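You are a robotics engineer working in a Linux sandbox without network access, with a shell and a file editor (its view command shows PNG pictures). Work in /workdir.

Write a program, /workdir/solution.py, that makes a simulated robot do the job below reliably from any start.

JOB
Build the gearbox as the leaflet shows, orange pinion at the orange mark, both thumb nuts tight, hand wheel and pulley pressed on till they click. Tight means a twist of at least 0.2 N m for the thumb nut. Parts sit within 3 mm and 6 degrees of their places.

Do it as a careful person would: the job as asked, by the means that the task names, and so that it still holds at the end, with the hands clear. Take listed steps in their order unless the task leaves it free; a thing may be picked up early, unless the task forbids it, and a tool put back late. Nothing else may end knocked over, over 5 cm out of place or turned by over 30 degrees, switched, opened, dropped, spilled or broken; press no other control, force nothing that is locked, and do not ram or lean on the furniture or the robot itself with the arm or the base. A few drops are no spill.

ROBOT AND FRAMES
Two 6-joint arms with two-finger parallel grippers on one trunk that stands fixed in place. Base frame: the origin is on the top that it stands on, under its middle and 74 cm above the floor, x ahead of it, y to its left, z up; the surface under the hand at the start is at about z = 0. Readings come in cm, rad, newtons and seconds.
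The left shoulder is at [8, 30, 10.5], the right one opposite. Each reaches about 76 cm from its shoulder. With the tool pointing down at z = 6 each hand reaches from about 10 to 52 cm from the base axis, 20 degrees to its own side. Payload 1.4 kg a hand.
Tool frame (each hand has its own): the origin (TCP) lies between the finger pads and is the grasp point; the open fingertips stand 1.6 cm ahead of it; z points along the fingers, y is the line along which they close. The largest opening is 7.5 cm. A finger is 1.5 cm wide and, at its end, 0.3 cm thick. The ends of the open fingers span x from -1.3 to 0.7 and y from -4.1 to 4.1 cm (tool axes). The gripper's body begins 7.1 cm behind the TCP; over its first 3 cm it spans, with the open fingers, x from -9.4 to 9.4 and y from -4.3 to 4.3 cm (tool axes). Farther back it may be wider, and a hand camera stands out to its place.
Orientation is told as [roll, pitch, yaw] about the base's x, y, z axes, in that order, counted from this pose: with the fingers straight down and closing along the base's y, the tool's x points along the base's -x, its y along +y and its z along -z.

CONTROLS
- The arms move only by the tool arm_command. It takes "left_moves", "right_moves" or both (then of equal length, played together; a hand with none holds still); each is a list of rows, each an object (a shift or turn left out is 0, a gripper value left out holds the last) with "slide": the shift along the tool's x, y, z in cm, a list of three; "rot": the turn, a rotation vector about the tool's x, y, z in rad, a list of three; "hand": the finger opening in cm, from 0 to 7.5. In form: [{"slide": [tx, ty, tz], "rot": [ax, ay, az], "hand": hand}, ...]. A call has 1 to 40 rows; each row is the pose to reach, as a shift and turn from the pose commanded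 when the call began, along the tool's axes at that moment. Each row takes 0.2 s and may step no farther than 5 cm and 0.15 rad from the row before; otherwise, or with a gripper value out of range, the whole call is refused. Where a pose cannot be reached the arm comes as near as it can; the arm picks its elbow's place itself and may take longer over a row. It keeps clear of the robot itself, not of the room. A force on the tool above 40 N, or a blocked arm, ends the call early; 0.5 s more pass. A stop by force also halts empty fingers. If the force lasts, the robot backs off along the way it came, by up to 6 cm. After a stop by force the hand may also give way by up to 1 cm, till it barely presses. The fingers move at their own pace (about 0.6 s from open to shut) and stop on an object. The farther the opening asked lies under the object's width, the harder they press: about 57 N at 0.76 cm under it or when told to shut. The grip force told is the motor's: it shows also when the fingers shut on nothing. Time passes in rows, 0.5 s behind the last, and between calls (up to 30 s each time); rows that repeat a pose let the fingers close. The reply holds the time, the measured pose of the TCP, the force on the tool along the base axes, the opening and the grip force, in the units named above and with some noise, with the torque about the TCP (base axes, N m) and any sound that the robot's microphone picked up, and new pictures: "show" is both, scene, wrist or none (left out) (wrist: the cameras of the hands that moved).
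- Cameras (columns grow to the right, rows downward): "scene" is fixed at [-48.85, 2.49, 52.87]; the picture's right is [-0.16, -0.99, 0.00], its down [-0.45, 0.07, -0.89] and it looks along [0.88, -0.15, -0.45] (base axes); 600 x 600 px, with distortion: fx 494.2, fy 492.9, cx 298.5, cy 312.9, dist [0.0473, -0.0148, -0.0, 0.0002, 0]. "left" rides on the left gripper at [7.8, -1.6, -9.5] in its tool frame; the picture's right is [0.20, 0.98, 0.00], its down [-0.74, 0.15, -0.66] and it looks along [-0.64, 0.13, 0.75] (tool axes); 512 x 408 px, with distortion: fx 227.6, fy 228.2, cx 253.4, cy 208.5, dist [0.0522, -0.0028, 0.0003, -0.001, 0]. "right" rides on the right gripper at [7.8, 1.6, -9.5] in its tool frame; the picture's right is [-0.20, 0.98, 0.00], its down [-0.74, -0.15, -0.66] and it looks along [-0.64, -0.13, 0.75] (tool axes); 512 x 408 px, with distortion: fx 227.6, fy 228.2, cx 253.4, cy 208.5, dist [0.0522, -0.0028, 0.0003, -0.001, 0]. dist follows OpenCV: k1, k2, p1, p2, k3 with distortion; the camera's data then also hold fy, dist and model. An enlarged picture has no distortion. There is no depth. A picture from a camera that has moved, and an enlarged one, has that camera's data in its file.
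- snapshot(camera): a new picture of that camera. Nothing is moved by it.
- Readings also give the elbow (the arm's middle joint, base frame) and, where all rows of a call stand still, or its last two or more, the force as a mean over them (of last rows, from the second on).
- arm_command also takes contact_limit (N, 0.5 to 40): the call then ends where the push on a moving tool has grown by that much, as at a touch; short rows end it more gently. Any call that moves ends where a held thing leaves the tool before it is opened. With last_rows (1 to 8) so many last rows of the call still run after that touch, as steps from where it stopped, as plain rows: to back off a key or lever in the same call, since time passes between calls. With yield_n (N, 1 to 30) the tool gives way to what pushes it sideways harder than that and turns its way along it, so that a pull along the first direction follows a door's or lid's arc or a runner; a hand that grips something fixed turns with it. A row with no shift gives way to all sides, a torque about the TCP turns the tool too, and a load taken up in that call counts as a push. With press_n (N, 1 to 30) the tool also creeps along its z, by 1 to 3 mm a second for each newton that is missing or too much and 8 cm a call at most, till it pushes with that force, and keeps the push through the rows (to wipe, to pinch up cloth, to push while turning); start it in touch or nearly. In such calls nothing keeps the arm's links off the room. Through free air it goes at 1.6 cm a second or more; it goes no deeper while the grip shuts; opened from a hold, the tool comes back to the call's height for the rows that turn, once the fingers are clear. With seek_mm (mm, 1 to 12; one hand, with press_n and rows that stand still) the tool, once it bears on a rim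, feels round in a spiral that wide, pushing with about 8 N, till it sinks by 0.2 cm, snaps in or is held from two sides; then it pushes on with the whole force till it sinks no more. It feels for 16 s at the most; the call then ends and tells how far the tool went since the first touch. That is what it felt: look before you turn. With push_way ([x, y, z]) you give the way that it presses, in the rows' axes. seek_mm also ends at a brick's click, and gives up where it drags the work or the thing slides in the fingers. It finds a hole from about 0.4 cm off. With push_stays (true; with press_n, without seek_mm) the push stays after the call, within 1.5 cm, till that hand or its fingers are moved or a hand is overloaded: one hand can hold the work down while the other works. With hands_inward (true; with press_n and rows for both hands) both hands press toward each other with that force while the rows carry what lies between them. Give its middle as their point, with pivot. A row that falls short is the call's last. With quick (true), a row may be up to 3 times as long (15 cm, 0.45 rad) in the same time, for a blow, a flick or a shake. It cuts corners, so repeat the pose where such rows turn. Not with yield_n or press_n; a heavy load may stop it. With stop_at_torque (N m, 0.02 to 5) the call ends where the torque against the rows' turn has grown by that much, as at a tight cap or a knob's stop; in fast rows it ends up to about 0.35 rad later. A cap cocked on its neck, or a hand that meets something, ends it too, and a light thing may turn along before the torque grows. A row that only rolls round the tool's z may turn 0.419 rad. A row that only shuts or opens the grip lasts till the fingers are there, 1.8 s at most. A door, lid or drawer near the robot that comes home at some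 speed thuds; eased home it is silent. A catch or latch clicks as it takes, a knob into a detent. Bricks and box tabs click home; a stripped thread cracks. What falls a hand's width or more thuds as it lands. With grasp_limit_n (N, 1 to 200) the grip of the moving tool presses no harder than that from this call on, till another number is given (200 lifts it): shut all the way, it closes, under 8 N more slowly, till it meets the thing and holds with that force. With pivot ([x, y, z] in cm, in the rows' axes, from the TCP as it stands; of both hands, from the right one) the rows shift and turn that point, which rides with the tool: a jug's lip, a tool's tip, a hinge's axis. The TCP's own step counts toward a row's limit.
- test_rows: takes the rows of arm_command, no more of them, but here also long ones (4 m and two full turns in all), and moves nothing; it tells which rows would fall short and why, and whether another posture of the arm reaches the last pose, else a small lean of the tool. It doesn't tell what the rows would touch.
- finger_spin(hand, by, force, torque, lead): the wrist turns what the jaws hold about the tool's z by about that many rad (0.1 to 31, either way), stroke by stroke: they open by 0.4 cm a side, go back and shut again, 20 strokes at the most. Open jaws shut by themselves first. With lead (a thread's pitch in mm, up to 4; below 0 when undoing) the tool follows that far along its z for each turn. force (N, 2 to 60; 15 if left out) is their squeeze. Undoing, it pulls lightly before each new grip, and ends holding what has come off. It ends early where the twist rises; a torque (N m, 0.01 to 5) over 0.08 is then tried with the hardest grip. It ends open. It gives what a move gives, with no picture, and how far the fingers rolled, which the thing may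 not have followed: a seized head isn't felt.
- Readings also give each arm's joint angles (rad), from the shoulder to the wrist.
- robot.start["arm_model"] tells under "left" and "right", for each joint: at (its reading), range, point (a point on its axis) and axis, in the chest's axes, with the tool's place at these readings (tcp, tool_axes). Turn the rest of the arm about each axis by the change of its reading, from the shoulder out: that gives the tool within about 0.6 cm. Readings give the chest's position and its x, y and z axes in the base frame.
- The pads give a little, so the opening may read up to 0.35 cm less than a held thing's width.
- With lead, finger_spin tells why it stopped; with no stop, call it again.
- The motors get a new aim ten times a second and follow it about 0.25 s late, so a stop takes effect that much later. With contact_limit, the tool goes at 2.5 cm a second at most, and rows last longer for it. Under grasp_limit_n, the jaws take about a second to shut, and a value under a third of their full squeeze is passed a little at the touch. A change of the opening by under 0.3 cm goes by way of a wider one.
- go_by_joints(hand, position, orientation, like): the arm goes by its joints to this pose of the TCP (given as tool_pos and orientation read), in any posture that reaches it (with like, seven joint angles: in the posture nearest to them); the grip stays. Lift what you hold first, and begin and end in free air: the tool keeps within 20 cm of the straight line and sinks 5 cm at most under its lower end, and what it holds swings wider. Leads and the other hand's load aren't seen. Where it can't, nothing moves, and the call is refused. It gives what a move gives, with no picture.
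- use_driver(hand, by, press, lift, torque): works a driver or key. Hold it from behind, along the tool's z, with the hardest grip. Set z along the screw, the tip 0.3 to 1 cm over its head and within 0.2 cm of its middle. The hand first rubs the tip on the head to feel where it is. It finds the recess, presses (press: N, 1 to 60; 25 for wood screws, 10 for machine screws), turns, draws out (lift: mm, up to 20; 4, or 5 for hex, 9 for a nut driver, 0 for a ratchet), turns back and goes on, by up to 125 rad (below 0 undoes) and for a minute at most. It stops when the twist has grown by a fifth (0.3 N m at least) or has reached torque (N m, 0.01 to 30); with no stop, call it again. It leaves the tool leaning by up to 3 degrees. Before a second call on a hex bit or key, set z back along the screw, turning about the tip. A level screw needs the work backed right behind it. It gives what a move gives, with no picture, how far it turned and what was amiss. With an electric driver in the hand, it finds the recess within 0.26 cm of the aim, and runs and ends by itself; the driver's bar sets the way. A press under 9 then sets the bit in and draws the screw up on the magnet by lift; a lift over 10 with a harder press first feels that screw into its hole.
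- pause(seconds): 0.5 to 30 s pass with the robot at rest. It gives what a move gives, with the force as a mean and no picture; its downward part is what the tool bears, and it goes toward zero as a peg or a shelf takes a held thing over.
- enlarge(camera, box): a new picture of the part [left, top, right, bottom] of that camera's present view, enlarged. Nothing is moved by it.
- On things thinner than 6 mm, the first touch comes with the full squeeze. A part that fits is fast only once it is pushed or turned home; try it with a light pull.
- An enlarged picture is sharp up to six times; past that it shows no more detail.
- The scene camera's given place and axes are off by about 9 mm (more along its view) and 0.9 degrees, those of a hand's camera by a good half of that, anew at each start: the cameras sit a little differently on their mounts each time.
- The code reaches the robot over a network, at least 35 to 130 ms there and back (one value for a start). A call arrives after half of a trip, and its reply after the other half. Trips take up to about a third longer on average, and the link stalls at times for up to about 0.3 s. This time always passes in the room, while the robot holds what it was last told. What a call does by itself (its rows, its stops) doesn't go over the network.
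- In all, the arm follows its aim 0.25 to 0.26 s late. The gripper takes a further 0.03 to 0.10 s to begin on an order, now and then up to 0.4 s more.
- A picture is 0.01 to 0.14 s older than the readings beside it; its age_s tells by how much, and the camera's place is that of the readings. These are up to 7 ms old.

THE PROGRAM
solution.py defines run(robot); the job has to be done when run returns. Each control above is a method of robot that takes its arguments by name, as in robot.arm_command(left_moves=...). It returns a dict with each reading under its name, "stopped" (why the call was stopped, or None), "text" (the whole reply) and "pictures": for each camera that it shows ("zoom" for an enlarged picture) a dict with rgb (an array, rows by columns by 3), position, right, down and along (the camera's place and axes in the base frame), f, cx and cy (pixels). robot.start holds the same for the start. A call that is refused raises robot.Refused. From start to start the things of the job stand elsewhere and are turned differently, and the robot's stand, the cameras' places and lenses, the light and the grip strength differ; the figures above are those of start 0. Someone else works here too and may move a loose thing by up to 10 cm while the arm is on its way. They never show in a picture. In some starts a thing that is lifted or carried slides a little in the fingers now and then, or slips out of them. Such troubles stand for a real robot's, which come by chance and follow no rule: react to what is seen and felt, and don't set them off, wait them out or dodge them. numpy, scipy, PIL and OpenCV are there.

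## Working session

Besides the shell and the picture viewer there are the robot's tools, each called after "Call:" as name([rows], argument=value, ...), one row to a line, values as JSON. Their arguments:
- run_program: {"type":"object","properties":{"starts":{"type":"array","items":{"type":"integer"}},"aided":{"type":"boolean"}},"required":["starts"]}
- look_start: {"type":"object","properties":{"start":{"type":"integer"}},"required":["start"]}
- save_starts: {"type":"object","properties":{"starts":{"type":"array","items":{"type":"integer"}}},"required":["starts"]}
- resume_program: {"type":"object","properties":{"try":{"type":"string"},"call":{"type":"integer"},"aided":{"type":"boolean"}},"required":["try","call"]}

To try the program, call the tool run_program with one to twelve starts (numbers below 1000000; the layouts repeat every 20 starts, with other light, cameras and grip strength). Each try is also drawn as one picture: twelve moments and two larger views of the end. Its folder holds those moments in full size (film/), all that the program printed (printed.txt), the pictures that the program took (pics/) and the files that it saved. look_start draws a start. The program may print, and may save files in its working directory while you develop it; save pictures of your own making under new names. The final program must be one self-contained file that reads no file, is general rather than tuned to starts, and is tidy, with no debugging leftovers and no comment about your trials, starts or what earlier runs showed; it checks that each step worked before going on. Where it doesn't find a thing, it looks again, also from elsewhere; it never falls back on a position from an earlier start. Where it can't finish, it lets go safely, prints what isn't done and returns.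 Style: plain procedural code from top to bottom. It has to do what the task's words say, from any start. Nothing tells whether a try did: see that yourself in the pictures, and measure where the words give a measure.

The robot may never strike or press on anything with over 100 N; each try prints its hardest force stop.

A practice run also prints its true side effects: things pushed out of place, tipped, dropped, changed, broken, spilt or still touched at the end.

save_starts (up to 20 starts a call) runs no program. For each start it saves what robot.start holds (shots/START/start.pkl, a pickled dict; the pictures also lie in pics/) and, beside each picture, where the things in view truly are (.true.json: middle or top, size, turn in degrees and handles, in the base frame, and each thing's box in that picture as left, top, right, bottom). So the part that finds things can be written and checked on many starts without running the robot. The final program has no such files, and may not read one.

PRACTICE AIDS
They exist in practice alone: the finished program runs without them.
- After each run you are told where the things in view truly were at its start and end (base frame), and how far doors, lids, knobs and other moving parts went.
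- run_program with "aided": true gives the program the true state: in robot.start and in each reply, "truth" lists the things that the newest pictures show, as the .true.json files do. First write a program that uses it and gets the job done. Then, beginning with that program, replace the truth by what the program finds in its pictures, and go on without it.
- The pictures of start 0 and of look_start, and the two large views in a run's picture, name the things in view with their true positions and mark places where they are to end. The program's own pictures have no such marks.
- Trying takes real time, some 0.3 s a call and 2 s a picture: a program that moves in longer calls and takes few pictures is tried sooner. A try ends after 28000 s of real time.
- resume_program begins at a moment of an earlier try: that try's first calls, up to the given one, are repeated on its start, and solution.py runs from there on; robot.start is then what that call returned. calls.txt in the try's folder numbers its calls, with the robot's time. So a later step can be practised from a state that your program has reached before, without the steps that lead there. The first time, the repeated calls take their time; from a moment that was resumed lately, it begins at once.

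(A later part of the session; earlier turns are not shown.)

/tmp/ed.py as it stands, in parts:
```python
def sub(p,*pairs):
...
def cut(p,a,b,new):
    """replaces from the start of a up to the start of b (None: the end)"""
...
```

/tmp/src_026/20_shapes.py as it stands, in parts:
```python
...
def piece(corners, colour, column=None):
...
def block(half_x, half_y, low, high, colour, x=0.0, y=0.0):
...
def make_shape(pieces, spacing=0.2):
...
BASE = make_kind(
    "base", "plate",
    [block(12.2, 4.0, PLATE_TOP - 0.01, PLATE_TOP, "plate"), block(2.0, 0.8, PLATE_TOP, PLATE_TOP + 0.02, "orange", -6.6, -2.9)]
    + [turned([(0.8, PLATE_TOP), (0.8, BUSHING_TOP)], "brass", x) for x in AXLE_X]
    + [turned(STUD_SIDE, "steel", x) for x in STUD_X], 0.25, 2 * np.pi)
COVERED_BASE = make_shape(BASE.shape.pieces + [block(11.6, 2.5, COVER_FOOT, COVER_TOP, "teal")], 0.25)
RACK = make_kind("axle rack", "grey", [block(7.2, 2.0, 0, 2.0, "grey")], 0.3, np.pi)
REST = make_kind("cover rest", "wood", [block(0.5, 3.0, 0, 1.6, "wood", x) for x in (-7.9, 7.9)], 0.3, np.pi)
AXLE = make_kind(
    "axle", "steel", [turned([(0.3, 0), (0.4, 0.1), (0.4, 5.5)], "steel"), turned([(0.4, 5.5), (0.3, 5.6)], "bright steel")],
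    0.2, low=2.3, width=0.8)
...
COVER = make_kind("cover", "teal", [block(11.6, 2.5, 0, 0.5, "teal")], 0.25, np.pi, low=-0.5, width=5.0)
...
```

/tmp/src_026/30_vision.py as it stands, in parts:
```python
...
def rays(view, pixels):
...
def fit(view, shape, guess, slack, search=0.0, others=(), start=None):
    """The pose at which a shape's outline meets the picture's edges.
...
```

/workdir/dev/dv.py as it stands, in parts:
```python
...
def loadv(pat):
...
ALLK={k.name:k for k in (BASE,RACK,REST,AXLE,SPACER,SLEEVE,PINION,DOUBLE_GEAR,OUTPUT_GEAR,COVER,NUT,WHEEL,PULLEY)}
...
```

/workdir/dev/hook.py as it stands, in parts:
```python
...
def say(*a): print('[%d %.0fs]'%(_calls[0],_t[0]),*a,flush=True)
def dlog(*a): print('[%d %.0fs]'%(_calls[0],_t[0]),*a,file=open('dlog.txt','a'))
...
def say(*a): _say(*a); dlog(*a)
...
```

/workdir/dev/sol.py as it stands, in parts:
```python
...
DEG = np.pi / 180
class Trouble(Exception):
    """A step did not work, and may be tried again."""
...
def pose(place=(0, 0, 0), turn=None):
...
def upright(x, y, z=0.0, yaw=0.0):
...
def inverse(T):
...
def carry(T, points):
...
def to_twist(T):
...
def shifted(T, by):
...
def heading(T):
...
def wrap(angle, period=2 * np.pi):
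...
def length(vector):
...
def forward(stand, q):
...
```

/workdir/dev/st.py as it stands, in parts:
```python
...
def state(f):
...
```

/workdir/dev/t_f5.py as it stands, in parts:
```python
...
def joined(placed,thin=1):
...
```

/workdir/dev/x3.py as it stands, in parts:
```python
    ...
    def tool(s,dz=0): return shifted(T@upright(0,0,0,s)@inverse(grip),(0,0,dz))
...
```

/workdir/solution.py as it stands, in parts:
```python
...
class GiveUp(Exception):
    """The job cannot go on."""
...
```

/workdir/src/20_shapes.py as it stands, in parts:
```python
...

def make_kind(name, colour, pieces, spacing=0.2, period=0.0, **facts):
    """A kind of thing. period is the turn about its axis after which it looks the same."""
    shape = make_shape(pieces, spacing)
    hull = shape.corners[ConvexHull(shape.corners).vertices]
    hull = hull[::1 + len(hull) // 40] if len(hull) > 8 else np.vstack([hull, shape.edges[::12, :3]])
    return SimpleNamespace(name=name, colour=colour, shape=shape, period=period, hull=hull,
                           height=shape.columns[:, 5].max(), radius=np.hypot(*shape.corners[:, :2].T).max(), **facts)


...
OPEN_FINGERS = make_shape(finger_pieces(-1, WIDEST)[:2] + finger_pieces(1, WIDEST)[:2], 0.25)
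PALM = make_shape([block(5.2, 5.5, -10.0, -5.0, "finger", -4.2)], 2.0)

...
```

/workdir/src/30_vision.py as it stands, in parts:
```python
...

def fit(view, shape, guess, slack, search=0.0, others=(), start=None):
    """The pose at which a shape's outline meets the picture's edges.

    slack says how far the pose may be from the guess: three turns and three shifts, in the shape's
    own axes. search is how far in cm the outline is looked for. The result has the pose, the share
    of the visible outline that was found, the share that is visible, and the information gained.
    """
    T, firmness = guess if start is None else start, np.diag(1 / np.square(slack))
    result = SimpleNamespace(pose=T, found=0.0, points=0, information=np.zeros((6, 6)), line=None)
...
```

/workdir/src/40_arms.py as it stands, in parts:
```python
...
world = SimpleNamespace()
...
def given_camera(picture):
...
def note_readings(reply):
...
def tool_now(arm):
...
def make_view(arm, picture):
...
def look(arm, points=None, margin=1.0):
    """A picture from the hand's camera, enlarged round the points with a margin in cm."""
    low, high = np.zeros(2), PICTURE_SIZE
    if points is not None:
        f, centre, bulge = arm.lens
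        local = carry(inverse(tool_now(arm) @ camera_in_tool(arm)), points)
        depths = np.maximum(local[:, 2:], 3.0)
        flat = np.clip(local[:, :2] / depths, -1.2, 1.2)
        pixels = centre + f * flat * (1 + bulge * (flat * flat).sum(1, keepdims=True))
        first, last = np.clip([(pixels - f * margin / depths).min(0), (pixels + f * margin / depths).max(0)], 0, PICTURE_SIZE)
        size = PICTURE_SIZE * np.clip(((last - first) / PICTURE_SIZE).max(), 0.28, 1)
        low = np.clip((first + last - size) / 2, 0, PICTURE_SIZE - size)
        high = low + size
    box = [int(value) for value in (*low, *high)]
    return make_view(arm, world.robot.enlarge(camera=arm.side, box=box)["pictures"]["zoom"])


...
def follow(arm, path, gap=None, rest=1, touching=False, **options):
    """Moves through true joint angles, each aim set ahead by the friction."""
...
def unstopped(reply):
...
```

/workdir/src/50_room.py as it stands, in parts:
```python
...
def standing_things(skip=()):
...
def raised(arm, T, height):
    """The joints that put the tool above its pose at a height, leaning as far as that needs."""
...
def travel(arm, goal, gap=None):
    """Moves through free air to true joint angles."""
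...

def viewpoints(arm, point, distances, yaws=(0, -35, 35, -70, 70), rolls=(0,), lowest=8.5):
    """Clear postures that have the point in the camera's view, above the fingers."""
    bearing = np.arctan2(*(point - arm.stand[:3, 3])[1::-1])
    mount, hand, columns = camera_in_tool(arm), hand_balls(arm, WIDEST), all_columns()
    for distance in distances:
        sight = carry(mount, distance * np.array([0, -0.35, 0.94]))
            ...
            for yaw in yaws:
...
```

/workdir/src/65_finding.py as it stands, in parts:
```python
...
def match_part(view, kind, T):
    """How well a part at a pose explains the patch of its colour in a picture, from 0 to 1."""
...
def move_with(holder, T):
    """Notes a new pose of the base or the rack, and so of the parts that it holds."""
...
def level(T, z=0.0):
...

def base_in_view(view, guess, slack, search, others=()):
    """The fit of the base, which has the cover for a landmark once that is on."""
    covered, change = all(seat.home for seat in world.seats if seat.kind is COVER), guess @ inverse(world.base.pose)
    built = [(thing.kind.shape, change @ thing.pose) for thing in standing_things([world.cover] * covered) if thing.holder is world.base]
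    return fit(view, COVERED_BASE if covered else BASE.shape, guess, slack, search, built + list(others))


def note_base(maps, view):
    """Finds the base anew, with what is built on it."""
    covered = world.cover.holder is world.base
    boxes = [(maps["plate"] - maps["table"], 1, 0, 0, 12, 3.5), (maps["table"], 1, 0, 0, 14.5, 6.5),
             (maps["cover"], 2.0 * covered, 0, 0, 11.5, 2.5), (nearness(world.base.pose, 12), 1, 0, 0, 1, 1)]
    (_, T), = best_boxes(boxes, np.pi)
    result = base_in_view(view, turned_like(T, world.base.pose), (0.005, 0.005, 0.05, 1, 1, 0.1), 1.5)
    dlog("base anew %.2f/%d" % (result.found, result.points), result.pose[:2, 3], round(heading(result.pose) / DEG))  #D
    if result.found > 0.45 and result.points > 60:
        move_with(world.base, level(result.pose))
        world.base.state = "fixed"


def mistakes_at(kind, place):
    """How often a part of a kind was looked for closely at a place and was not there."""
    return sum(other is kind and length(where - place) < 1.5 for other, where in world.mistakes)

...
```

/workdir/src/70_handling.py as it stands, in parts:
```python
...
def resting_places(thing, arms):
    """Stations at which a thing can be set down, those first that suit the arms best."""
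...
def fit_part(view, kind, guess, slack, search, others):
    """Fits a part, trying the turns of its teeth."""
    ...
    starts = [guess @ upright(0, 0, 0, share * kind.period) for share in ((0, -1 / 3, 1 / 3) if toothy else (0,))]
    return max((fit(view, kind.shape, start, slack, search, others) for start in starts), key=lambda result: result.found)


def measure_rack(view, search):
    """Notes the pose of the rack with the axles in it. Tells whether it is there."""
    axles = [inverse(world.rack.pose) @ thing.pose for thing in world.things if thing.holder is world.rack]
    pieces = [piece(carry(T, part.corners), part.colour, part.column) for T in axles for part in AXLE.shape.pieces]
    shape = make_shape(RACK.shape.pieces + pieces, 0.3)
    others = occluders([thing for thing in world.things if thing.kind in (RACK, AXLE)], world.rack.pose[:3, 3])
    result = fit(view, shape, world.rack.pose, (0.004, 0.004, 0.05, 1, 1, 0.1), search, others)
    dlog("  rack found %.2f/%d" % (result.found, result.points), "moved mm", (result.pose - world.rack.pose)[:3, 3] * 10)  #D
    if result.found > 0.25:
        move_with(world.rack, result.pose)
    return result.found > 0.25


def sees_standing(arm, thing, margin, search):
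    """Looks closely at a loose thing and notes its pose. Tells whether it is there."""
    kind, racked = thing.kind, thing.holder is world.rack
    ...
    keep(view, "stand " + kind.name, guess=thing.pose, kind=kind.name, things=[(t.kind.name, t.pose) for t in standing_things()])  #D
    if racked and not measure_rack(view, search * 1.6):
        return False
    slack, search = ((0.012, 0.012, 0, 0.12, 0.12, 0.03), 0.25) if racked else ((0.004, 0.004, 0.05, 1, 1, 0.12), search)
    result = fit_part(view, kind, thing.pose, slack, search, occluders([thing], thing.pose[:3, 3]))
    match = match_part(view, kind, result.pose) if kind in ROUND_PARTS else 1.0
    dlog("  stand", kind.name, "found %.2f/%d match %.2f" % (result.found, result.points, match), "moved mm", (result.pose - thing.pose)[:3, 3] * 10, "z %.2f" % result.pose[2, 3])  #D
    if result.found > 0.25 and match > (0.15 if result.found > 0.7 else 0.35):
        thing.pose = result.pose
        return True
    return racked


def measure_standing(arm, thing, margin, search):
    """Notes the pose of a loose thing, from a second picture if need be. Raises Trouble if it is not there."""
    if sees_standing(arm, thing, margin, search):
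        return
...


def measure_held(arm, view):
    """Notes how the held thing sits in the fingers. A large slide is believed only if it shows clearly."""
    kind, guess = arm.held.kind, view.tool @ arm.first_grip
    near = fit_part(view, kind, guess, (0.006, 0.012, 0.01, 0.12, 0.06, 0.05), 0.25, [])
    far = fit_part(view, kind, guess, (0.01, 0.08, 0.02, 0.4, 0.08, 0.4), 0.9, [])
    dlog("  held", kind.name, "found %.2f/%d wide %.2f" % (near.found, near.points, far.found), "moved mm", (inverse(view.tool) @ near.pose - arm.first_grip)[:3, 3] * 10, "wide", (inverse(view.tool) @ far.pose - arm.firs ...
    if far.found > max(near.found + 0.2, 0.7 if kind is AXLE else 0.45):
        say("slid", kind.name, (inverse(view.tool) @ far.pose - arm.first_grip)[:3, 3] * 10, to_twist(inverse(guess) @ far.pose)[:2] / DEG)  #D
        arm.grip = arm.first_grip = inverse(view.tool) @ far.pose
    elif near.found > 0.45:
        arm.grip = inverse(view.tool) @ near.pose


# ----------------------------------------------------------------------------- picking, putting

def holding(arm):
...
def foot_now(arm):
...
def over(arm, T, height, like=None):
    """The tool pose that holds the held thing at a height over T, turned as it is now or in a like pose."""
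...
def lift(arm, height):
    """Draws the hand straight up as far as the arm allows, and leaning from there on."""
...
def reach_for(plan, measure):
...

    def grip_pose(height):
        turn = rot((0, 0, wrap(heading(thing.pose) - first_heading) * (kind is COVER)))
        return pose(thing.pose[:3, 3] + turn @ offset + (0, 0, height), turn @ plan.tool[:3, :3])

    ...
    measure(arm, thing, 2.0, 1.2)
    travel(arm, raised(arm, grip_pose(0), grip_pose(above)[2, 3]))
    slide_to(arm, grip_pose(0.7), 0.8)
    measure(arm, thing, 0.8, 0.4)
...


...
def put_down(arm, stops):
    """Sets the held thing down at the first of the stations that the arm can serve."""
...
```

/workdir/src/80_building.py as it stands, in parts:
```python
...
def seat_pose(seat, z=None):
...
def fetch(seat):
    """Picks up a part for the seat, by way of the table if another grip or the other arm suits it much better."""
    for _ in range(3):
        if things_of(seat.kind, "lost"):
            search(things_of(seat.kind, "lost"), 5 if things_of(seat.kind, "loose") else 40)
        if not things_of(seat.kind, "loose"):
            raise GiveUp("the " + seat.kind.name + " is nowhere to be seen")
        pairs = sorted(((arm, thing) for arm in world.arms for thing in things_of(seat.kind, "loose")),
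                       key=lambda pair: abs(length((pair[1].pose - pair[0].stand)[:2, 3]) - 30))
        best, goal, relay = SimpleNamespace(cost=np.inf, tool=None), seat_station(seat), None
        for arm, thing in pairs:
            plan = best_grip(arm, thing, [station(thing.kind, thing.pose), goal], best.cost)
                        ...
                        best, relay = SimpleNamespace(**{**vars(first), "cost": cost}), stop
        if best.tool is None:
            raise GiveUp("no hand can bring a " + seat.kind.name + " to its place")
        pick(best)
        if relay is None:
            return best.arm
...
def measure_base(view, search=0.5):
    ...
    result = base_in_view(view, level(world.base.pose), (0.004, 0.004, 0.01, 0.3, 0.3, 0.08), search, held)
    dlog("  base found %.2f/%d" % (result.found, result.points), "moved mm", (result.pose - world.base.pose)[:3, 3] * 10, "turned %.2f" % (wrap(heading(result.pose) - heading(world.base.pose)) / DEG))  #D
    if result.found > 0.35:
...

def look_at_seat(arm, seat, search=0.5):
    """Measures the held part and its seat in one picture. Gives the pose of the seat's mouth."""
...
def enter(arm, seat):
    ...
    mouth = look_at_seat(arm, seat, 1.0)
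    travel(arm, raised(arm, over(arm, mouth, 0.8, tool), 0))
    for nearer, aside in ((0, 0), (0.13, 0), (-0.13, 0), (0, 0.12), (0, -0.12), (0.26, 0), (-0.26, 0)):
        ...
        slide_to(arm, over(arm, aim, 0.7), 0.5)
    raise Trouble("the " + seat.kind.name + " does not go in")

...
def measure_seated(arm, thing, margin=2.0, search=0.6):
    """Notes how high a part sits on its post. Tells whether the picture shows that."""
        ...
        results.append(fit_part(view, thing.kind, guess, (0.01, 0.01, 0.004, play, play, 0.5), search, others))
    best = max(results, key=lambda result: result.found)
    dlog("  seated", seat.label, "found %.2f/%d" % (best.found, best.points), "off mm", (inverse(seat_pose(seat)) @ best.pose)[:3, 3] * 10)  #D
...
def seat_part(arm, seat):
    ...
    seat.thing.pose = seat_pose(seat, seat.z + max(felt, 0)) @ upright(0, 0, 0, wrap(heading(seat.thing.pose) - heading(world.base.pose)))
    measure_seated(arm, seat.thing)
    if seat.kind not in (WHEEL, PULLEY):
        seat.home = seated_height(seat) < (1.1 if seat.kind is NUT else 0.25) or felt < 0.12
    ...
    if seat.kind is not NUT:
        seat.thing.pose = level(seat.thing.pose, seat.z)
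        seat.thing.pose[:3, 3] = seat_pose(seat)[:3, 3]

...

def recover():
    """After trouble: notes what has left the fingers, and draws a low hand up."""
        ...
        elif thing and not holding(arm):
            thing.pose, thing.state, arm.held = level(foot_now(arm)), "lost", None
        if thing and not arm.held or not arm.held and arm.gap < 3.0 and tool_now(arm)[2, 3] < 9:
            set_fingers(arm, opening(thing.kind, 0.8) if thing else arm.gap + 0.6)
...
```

View /tmp/a.png

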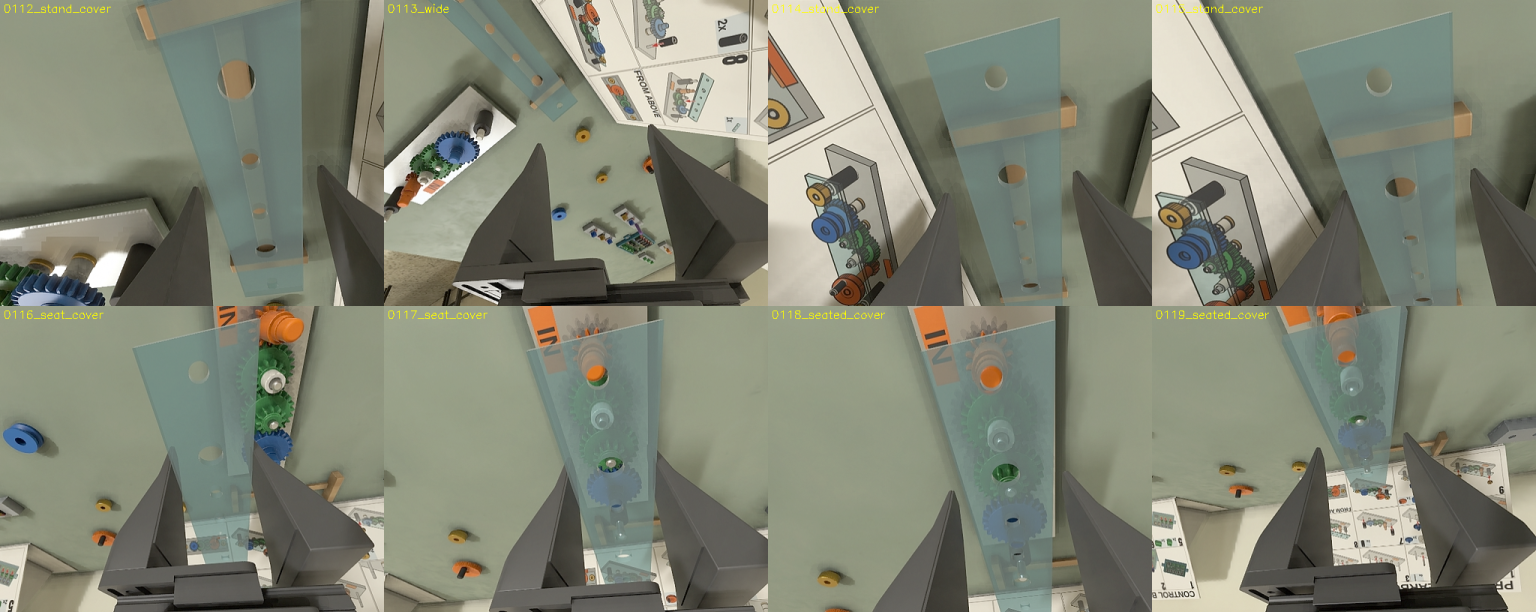

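```bash
cd /workdir; cp -r src /tmp/src_027b; cat > /tmp/e.py <<'E'
exec(open('/workdir/dev/ed.py').read())
sub('src/20_shapes.py','''def make_kind(name''','''def joined(placed, spacing):
    """One shape made of several, each given with its pose."""
    return make_shape([piece(carry(T, part.corners), part.colour) for shape, T in placed for part in shape.pieces], spacing)


def make_kind(name''',
'PALM = make_shape([block(5.2, 5.5, -10.0, -5.0, "finger", -4.2)], 2.0)',
'PALM = make_shape([piece([(x, y, z) for x, front in ((1.0, -7.6), (-9.4, -5.0)) for y in (-5.5, 5.5) for z in (front, -10)], "finger")], 2.0)')
sub('src/30_vision.py','''def fit(view, shape, guess, slack, search=0.0, others=(), start=None):''','''def fit(view, shape, guess, slack, search=0.0, others=(), start=None):''')
open('/workdir/src/30_vision.py','a').write('''

def best_of(results):
    return max(results, key=lambda result: result.found)
''')
sub('src/40_arms.py','''    box = [int(value) for value in (*low, *high)]
    return make_view(arm, world.robot.enlarge(camera=arm.side, box=box)["pictures"]["zoom"])
''','''    for _ in range(3):
        picture = world.robot.enlarge(camera=arm.side, box=[int(value) for value in (*low, *high)])["pictures"]["zoom"]
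        drift = to_twist(inverse(forward(arm.nominal, arm.q) @ arm.mount) @ given_camera(picture))
        if length(drift[3:]) < 0.22 and length(drift[:3]) < 0.5 * DEG:
            break
        dlog("  drift", drift[3:] * 10, drift[:3] / DEG)  #D
        note_readings(world.robot.pause(seconds=0.5))
    return make_view(arm, picture)
''','''"""A picture from the hand's camera, enlarged round the points with a margin in cm."""''','''"""A picture from the hand's camera, once that is still, enlarged round the points with a margin in cm."""''')
cut('src/65_finding.py','def base_in_view','def note_base','''def base_in_view(view, guess, slack, search, others=()):
    """The fit of the base, or None if it is not there. In doubt the built parts serve as further landmarks."""
    covered = all(seat.home for seat in world.seats if seat.kind is COVER)
    built = [(thing.kind.shape, inverse(world.base.pose) @ thing.pose) for thing in standing_things() if thing.holder is world.base]

    def plate_fit(start, reach):
        hiding = [(shape, start @ T) for shape, T in built if not (covered and shape is COVER.shape)]
        return fit(view, COVERED_BASE if covered else BASE.shape, start, slack, reach, hiding + list(others))

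    first = plate_fit(guess, search)
    dlog("  base found %.2f/%d" % (first.found, first.points), "moved mm", (first.pose - world.base.pose)[:3, 3] * 10, "turned %.2f" % (wrap(heading(first.pose) - heading(world.base.pose)) / DEG))  #D
    if first.found > 0.72 or first.points < 60:
        return first
    whole, sight = joined([(BASE.shape, np.eye(4))] + built, 0.4), rays(view, np.array(view.rgb.shape[1::-1]) / 2)
    starts = [(first.pose, 0.1)] + [(shifted(guess, depth * sight / length(sight)), search + 1.2) for depth in (0, -0.7, 0.7)]
    rough = [fit(view, whole, start, slack, reach, others) for start, reach in starts]
    fine = [first] + [plate_fit(result.pose, 0.1) for result in rough[1:]]
    scores = [a.found + b.found for a, b in zip(rough, fine)] + np.array([0.05, 0, 0, 0])
    dlog("  base in doubt", [(round(a.found, 2), round(b.found, 2)) for a, b in zip(rough, fine)], (fine[scores.argmax()].pose - world.base.pose)[:3, 3] * 10)  #D
    return fine[scores.argmax()] if scores.max() > 0.85 else None


''')
sub('src/65_finding.py','''    dlog("base anew %.2f/%d" % (result.found, result.points), result.pose[:2, 3], round(heading(result.pose) / DEG))  #D
    if result.found > 0.45 and result.points > 60:''','''    dlog("base anew", result and (result.found, result.points, result.pose[:2, 3], round(heading(result.pose) / DEG)))  #D
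    if result and result.points > 100:''')
cut('src/80_building.py','    dlog("  base found','def look_at_seat','''    if result is None:
        world.base.state = "lost"
        raise Trouble("the base is not where it was")
    if result.found > 0.35:
        move_with(world.base, result.pose)


''')
sub('src/70_handling.py','''    return max((fit(view, kind.shape, start, slack, search, others) for start in starts), key=lambda result: result.found)''',
'''    return best_of(fit(view, kind.shape, start, slack, search, others) for start in starts)''',
'''    axles = [inverse(world.rack.pose) @ thing.pose for thing in world.things if thing.holder is world.rack]
    pieces = [piece(carry(T, part.corners), part.colour, part.column) for T in axles for part in AXLE.shape.pieces]
    shape = make_shape(RACK.shape.pieces + pieces, 0.3)
''','''    axles = [(AXLE.shape, inverse(world.rack.pose) @ thing.pose) for thing in world.things if thing.holder is world.rack]
    shape = joined([(RACK.shape, np.eye(4))] + axles, 0.3)
''','''    if result.found > 0.25:
        move_with(world.rack, result.pose)
    return result.found > 0.25''','''    if result.found > 0.4:
        move_with(world.rack, result.pose)
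    return result.found > 0.4''',
'''    match = match_part(view''','''    if kind is COVER and result.found < 0.88:
        guesses = [level(thing.pose, z) @ pose((x, 0, 0)) for z in (0, REST.height) for x in (-5, -2.5, 0, 2.5, 5)]
        result = best_of([result] + [fit(view, kind.shape, guess, (0.01, 0.03, 0.08, 1, 1, 0.2), 1.5) for guess in guesses])
    match = match_part(view''',
'''    if result.found > 0.25 and match >''','''    if result.found > (0.6 if kind is COVER else 0.25) and match >''')
cut('src/70_handling.py','def measure_held','# ----------------------------------------------------------------------------- picking','''def measure_held(arm, view):
    """Notes how the held thing sits in the fingers. That it has slid down is believed only if it shows clearly."""
    kind, guess = arm.held.kind, view.tool @ arm.first_grip
    near = fit_part(view, kind, guess, (0.006, 0.012, 0.01, 0.12, 0.06, 0.05), 0.25, [])
    slid = best_of(fit_part(view, kind, guess @ pose((0, 0, -drop)), (0.01, 0.04, 0.02, 0.07, 0.08, 0.13), 0.3, [])
                   for drop in ((0.25, 0.5, 0.8) if near.found < 0.88 else (0.25,)))
    dlog("  held", kind.name, "found %.2f/%d wide %.2f" % (near.found, near.points, slid.found), "moved mm", (inverse(view.tool) @ near.pose - arm.first_grip)[:3, 3] * 10, "wide", (inverse(view.tool) @ slid.pose - arm.first_grip)[:3, 3] * 10, to_twist(inverse(guess) @ slid.pose)[:2] / DEG, "gap", arm.gap)  #D
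    if slid.found > max(near.found + 0.13, 0.6):
        say("slid", kind.name, (inverse(view.tool) @ slid.pose - arm.first_grip)[:3, 3] * 10, to_twist(inverse(guess) @ slid.pose)[:2] / DEG)  #D
        arm.grip = arm.first_grip = inverse(view.tool) @ slid.pose
    elif near.found > 0.45:
        arm.grip = inverse(view.tool) @ near.pose


''')
sub('src/70_handling.py','''        return pose(thing.pose[:3, 3] + turn @ offset + (0, 0, height), turn @ plan.tool[:3, :3])''',
'''        height += max(0, -0.2 - kind.low - thing.pose[2, 3]) * (kind is COVER)
        return pose(thing.pose[:3, 3] + turn @ offset + (0, 0, height), turn @ plan.tool[:3, :3])''',
'''    travel(arm, raised(arm, grip_pose(0), grip_pose(above)[2, 3]))
    slide_to''','''    arrive(arm, raised(arm, grip_pose(0), grip_pose(above)[2, 3]))
    slide_to''')
sub('src/50_room.py','''def viewpoints(''','''def arrive(arm, goal):
    """Travels to a posture and makes sure that the tool has come to rest close to it."""
    travel(arm, goal)
    for _ in range(3):
        if length((tool_now(arm) - forward(arm.stand, goal))[:3, 3]) < 0.35:
            return
        dlog("  arrive off mm", (tool_now(arm) - forward(arm.stand, goal))[:3, 3] * 10)  #D
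        unstopped(follow(arm, [goal]))
    raise Trouble("the arm did not arrive")


def viewpoints(''')
sub('src/80_building.py','''    travel(arm, raised(arm, over(arm, mouth, 0.8, tool), 0))''','''    arrive(arm, raised(arm, over(arm, mouth, 0.9, tool), 0))''',
'''    raise Trouble("the " + seat.kind.name + " does not go in")''','''    if world.failures and seat.kind is not AXLE:
        put_down(arm, resting_places(arm.held, [arm]))
    raise Trouble("the " + seat.kind.name + " does not go in")''',
'''    best = max(results, key=lambda result: result.found)''','''    best = best_of(results)''',
'''    measure_seated(arm, seat.thing)
    if seat.kind not in''','''    if not measure_seated(arm, seat.thing):
        lift(arm, 1.5)
        if not measure_seated(arm, seat.thing, 2.5, 0.9):
            seat.thing.state, seat.thing.holder, seat.thing, seat.home = "lost", None, None, False
            raise Trouble("the " + seat.label + " is not on its post")
    if seat.kind not in''',
'''        seat.thing.pose = level(seat.thing.pose, seat.z)
        seat.thing.pose[:3, 3] = seat_pose(seat)[:3, 3]''','''        spin = wrap(heading(seat.thing.pose) - heading(world.base.pose))
        seat.thing.pose = seat_pose(seat) @ upright(0, 0, 0, spin * (seat.kind is not COVER))''',
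'''            thing.pose, thing.state, arm.held = level(foot_now(arm)), "lost", None
''','''            note_dropped(thing, level(foot_now(arm)))
            arm.held = None
''',
'''def recover():''','''def note_dropped(thing, T):
    """Notes that a thing has left the fingers over a place. It is first looked for there."""
    places = [stop.pose for stop in resting_places(thing, world.arms)] if thing.kind in (AXLE, COVER) else []
    near = [place for place in places if length((place - T)[:2, 3]) < 1.5]
    thing.pose, thing.state = near[0] if near else T, "lost" if thing.kind is AXLE and not near else "loose"
    thing.holder = world.rack if thing.kind is AXLE and near else None


def recover():''')
E
python3 /tmp/e.py; python3 dev/build.py dev/hook.py; grep -n "base_in_view\|COVERED_BASE" src/*.py | cut -c1-140; cat dev/st.py
```

```text
2238 lines
src/20_shapes.py:90:COVERED_BASE = make_shape(BASE.shape.pieces + [block(11.6, 2.5, COVER_FOOT, COVER_TOP, "teal")], 0.25)
src/65_finding.py:189:def base_in_view(view, guess, slack, search, others=()):
src/65_finding.py:196:        return fit(view, COVERED_BASE if covered else BASE.shape, start, slack, reach, hiding + list(others))
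src/65_finding.py:217:    result = base_in_view(view, turned_like(T, world.base.pose), (0.005, 0.005, 0.05, 1, 1, 0.1), 1.5)
src/80_building.py:75:    result = base_in_view(view, level(world.base.pose), (0.004, 0.004, 0.01, 0.3, 0.3, 0.08), search, held)
# offline: load a saved state
from dv import *
import os
_src=open('/workdir/dev/hook.py').read(); exec(_src[_src.index('_KINDS='):_src.index('def resumed')])
def state(f):
    load_state('/workdir/runs/'+f+'.pkl')
    for a in world.arms:
        if not hasattr(a,'lag'): a.lag=np.zeros(6); a.checks=0
```

```bash
cd /workdir; cat runs/02[27]_start*/dlog.txt | grep "stand axle found" | awk '{split($6,a,"/"); print a[1], a[2]}' | sort -n | head -12 | tr '\n' ';'; echo;  cat runs/02[27]_start*/dlog.txt | grep "rack found" | awk '{split($5,a,"/"); if (a[1]>0.2) print a[1], a[2]}' | sort -n | head -24 | tr '\n' ';'; cd dev; cat > t_g6.py <<'E'
from st import *
from t_d5 import first_state
import sys
def dlog(*a): print('    ',*a)
import builtins
for pat,st_ in [('027_start75/v/010[679]*','027_start75/state410'),('027_start75/v/011[34]*','027_start75/state442')]:
  for v in loadv(pat):
    state(st_); move_with(world.base,v.base)
    held=[(ALLK[v.kind].shape,v.tool@v.grip)]
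    base_in_view.__globals__['dlog']=dlog
    t=time.time(); r=base_in_view(v,level(v.base),(0.004, 0.004, 0.01, 0.3, 0.3, 0.08),0.5,held); print(v.file[-30:],r and r.pose[:3,3],'%.1fs'%(time.time()-t))
E
python3 t_g6.py
```

```text
0.19 63;0.46 72;0.48 42;0.48 91;0.52 90;0.56 88;0.56 90;0.56 91;0.56 91;0.57 90;0.57 90;0.57 91;
0.21 251;0.27 244;0.27 253;0.30 218;0.31 260;0.33 135;0.41 203;0.41 239;0.41 239;0.54 123;0.56 137;0.57 192;0.58 266;0.66 300;0.69 224;0.69 366;0.70 127;0.72 150;0.72 217;0.73 237;0.73 250;0.73 255;0.74 175;0.74 230;       base found 0.59/219 moved mm [-0.731  8.576 -4.968] turned -0.15
       base in doubt [(0.36, 0.59), (0.41, 0.87), (0.17, 0.32), (0.52, 0.88)] [ 0.095  6.148 -6.502]
0106_seat_spacer_on_axle_2.pkl [ 33.748 -11.162  -0.607] 1.7s
       base found 0.47/195 moved mm [0.878 2.577 3.778] turned 0.22
       base in doubt [(0.22, 0.47), (0.23, 0.83), (0.33, 0.68), (0.56, 0.82)] [ 2.138 -9.493  4.724]
0107_seat_spacer_on_axle_2.pkl [ 33.878 -11.865   0.022] 1.6s
       base found 0.44/189 moved mm [ 0.325 -1.444  0.144] turned 0.01
       base in doubt [(0.2, 0.44), (0.2, 0.83), (0.26, 0.63), (0.53, 0.86)] [  1.367 -11.473   0.887]
0109_seat_spacer_on_axle_2.pkl [ 33.889 -11.805   0.016] 1.7s
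       base found 0.47/251 moved mm [-1.917  0.613 -0.921] turned -0.26
       base in doubt [(0.22, 0.47), (0.49, 0.84), (0.57, 0.81), (0.24, 0.35)] [ -0.142 -14.739  -0.086]
75/v/0113_seat_output_gear.pkl [ 33.773 -11.865   0.005] 1.9s
       base found 0.39/197 moved mm [ 0.512 -0.416 -0.224] turned 0.12
       base in doubt [(0.23, 0.39), (0.41, 0.83), (0.48, 0.8), (0.26, 0.32)] [  1.919 -12.643   0.413]
75/v/0114_seat_output_gear.pkl [ 33.782 -11.763   0.049] 1.8s
```

```bash
cd /workdir; cat > /tmp/e.py <<'E'
exec(open('/workdir/dev/ed.py').read())
sub('src/70_handling.py','''def sees_standing(arm, thing, margin, search):
    """Looks closely at a loose thing and notes its pose. Tells whether it is there."""''','''def missing(arm, thing, margin, search):
    """Looks closely at a loose thing and notes its pose. Gives what is not there: the thing, its rack, or None."""''',
'''search * 1.6):
        return False''','''search * 1.6):
        return world.rack''',
'''        thing.pose = result.pose
        return True
    return racked
''','''        thing.pose = result.pose
        return None
    return thing
''')
cut('src/70_handling.py','    if sees_standing(arm, thing, margin, search):','def measure_held','''    if not missing(arm, thing, margin, search):
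        return
    note_readings(world.robot.pause(seconds=0.5))
    absent = missing(arm, thing, margin + 1, search + 0.6)
    if absent:
        world.mistakes.append((thing.kind, thing.pose[:3, 3]))
        for other in world.things:
            if other is absent or other.holder is absent:
                other.state = "lost"
        absent.holder = None
        raise Trouble("the " + absent.kind.name + " is not where it was")


''')
sub('src/80_building.py','''        if best.tool is None:
            raise GiveUp("no hand can bring a " + seat.kind.name + " to its place")''','''        if best.tool is None:
            for _, thing in pairs:
                (thing.holder or thing).state = thing.state = "lost"
            raise Trouble("no hand can bring a " + seat.kind.name + " to its place")''')
E
python3 /tmp/e.py; python3 dev/build.py dev/hook.py; python3 -m pyflakes solution.py 2>&1 | head; grep -n "sees_standing" src/*.py
```

```text
2241 lines
python3.13: No module named pyflakes
```

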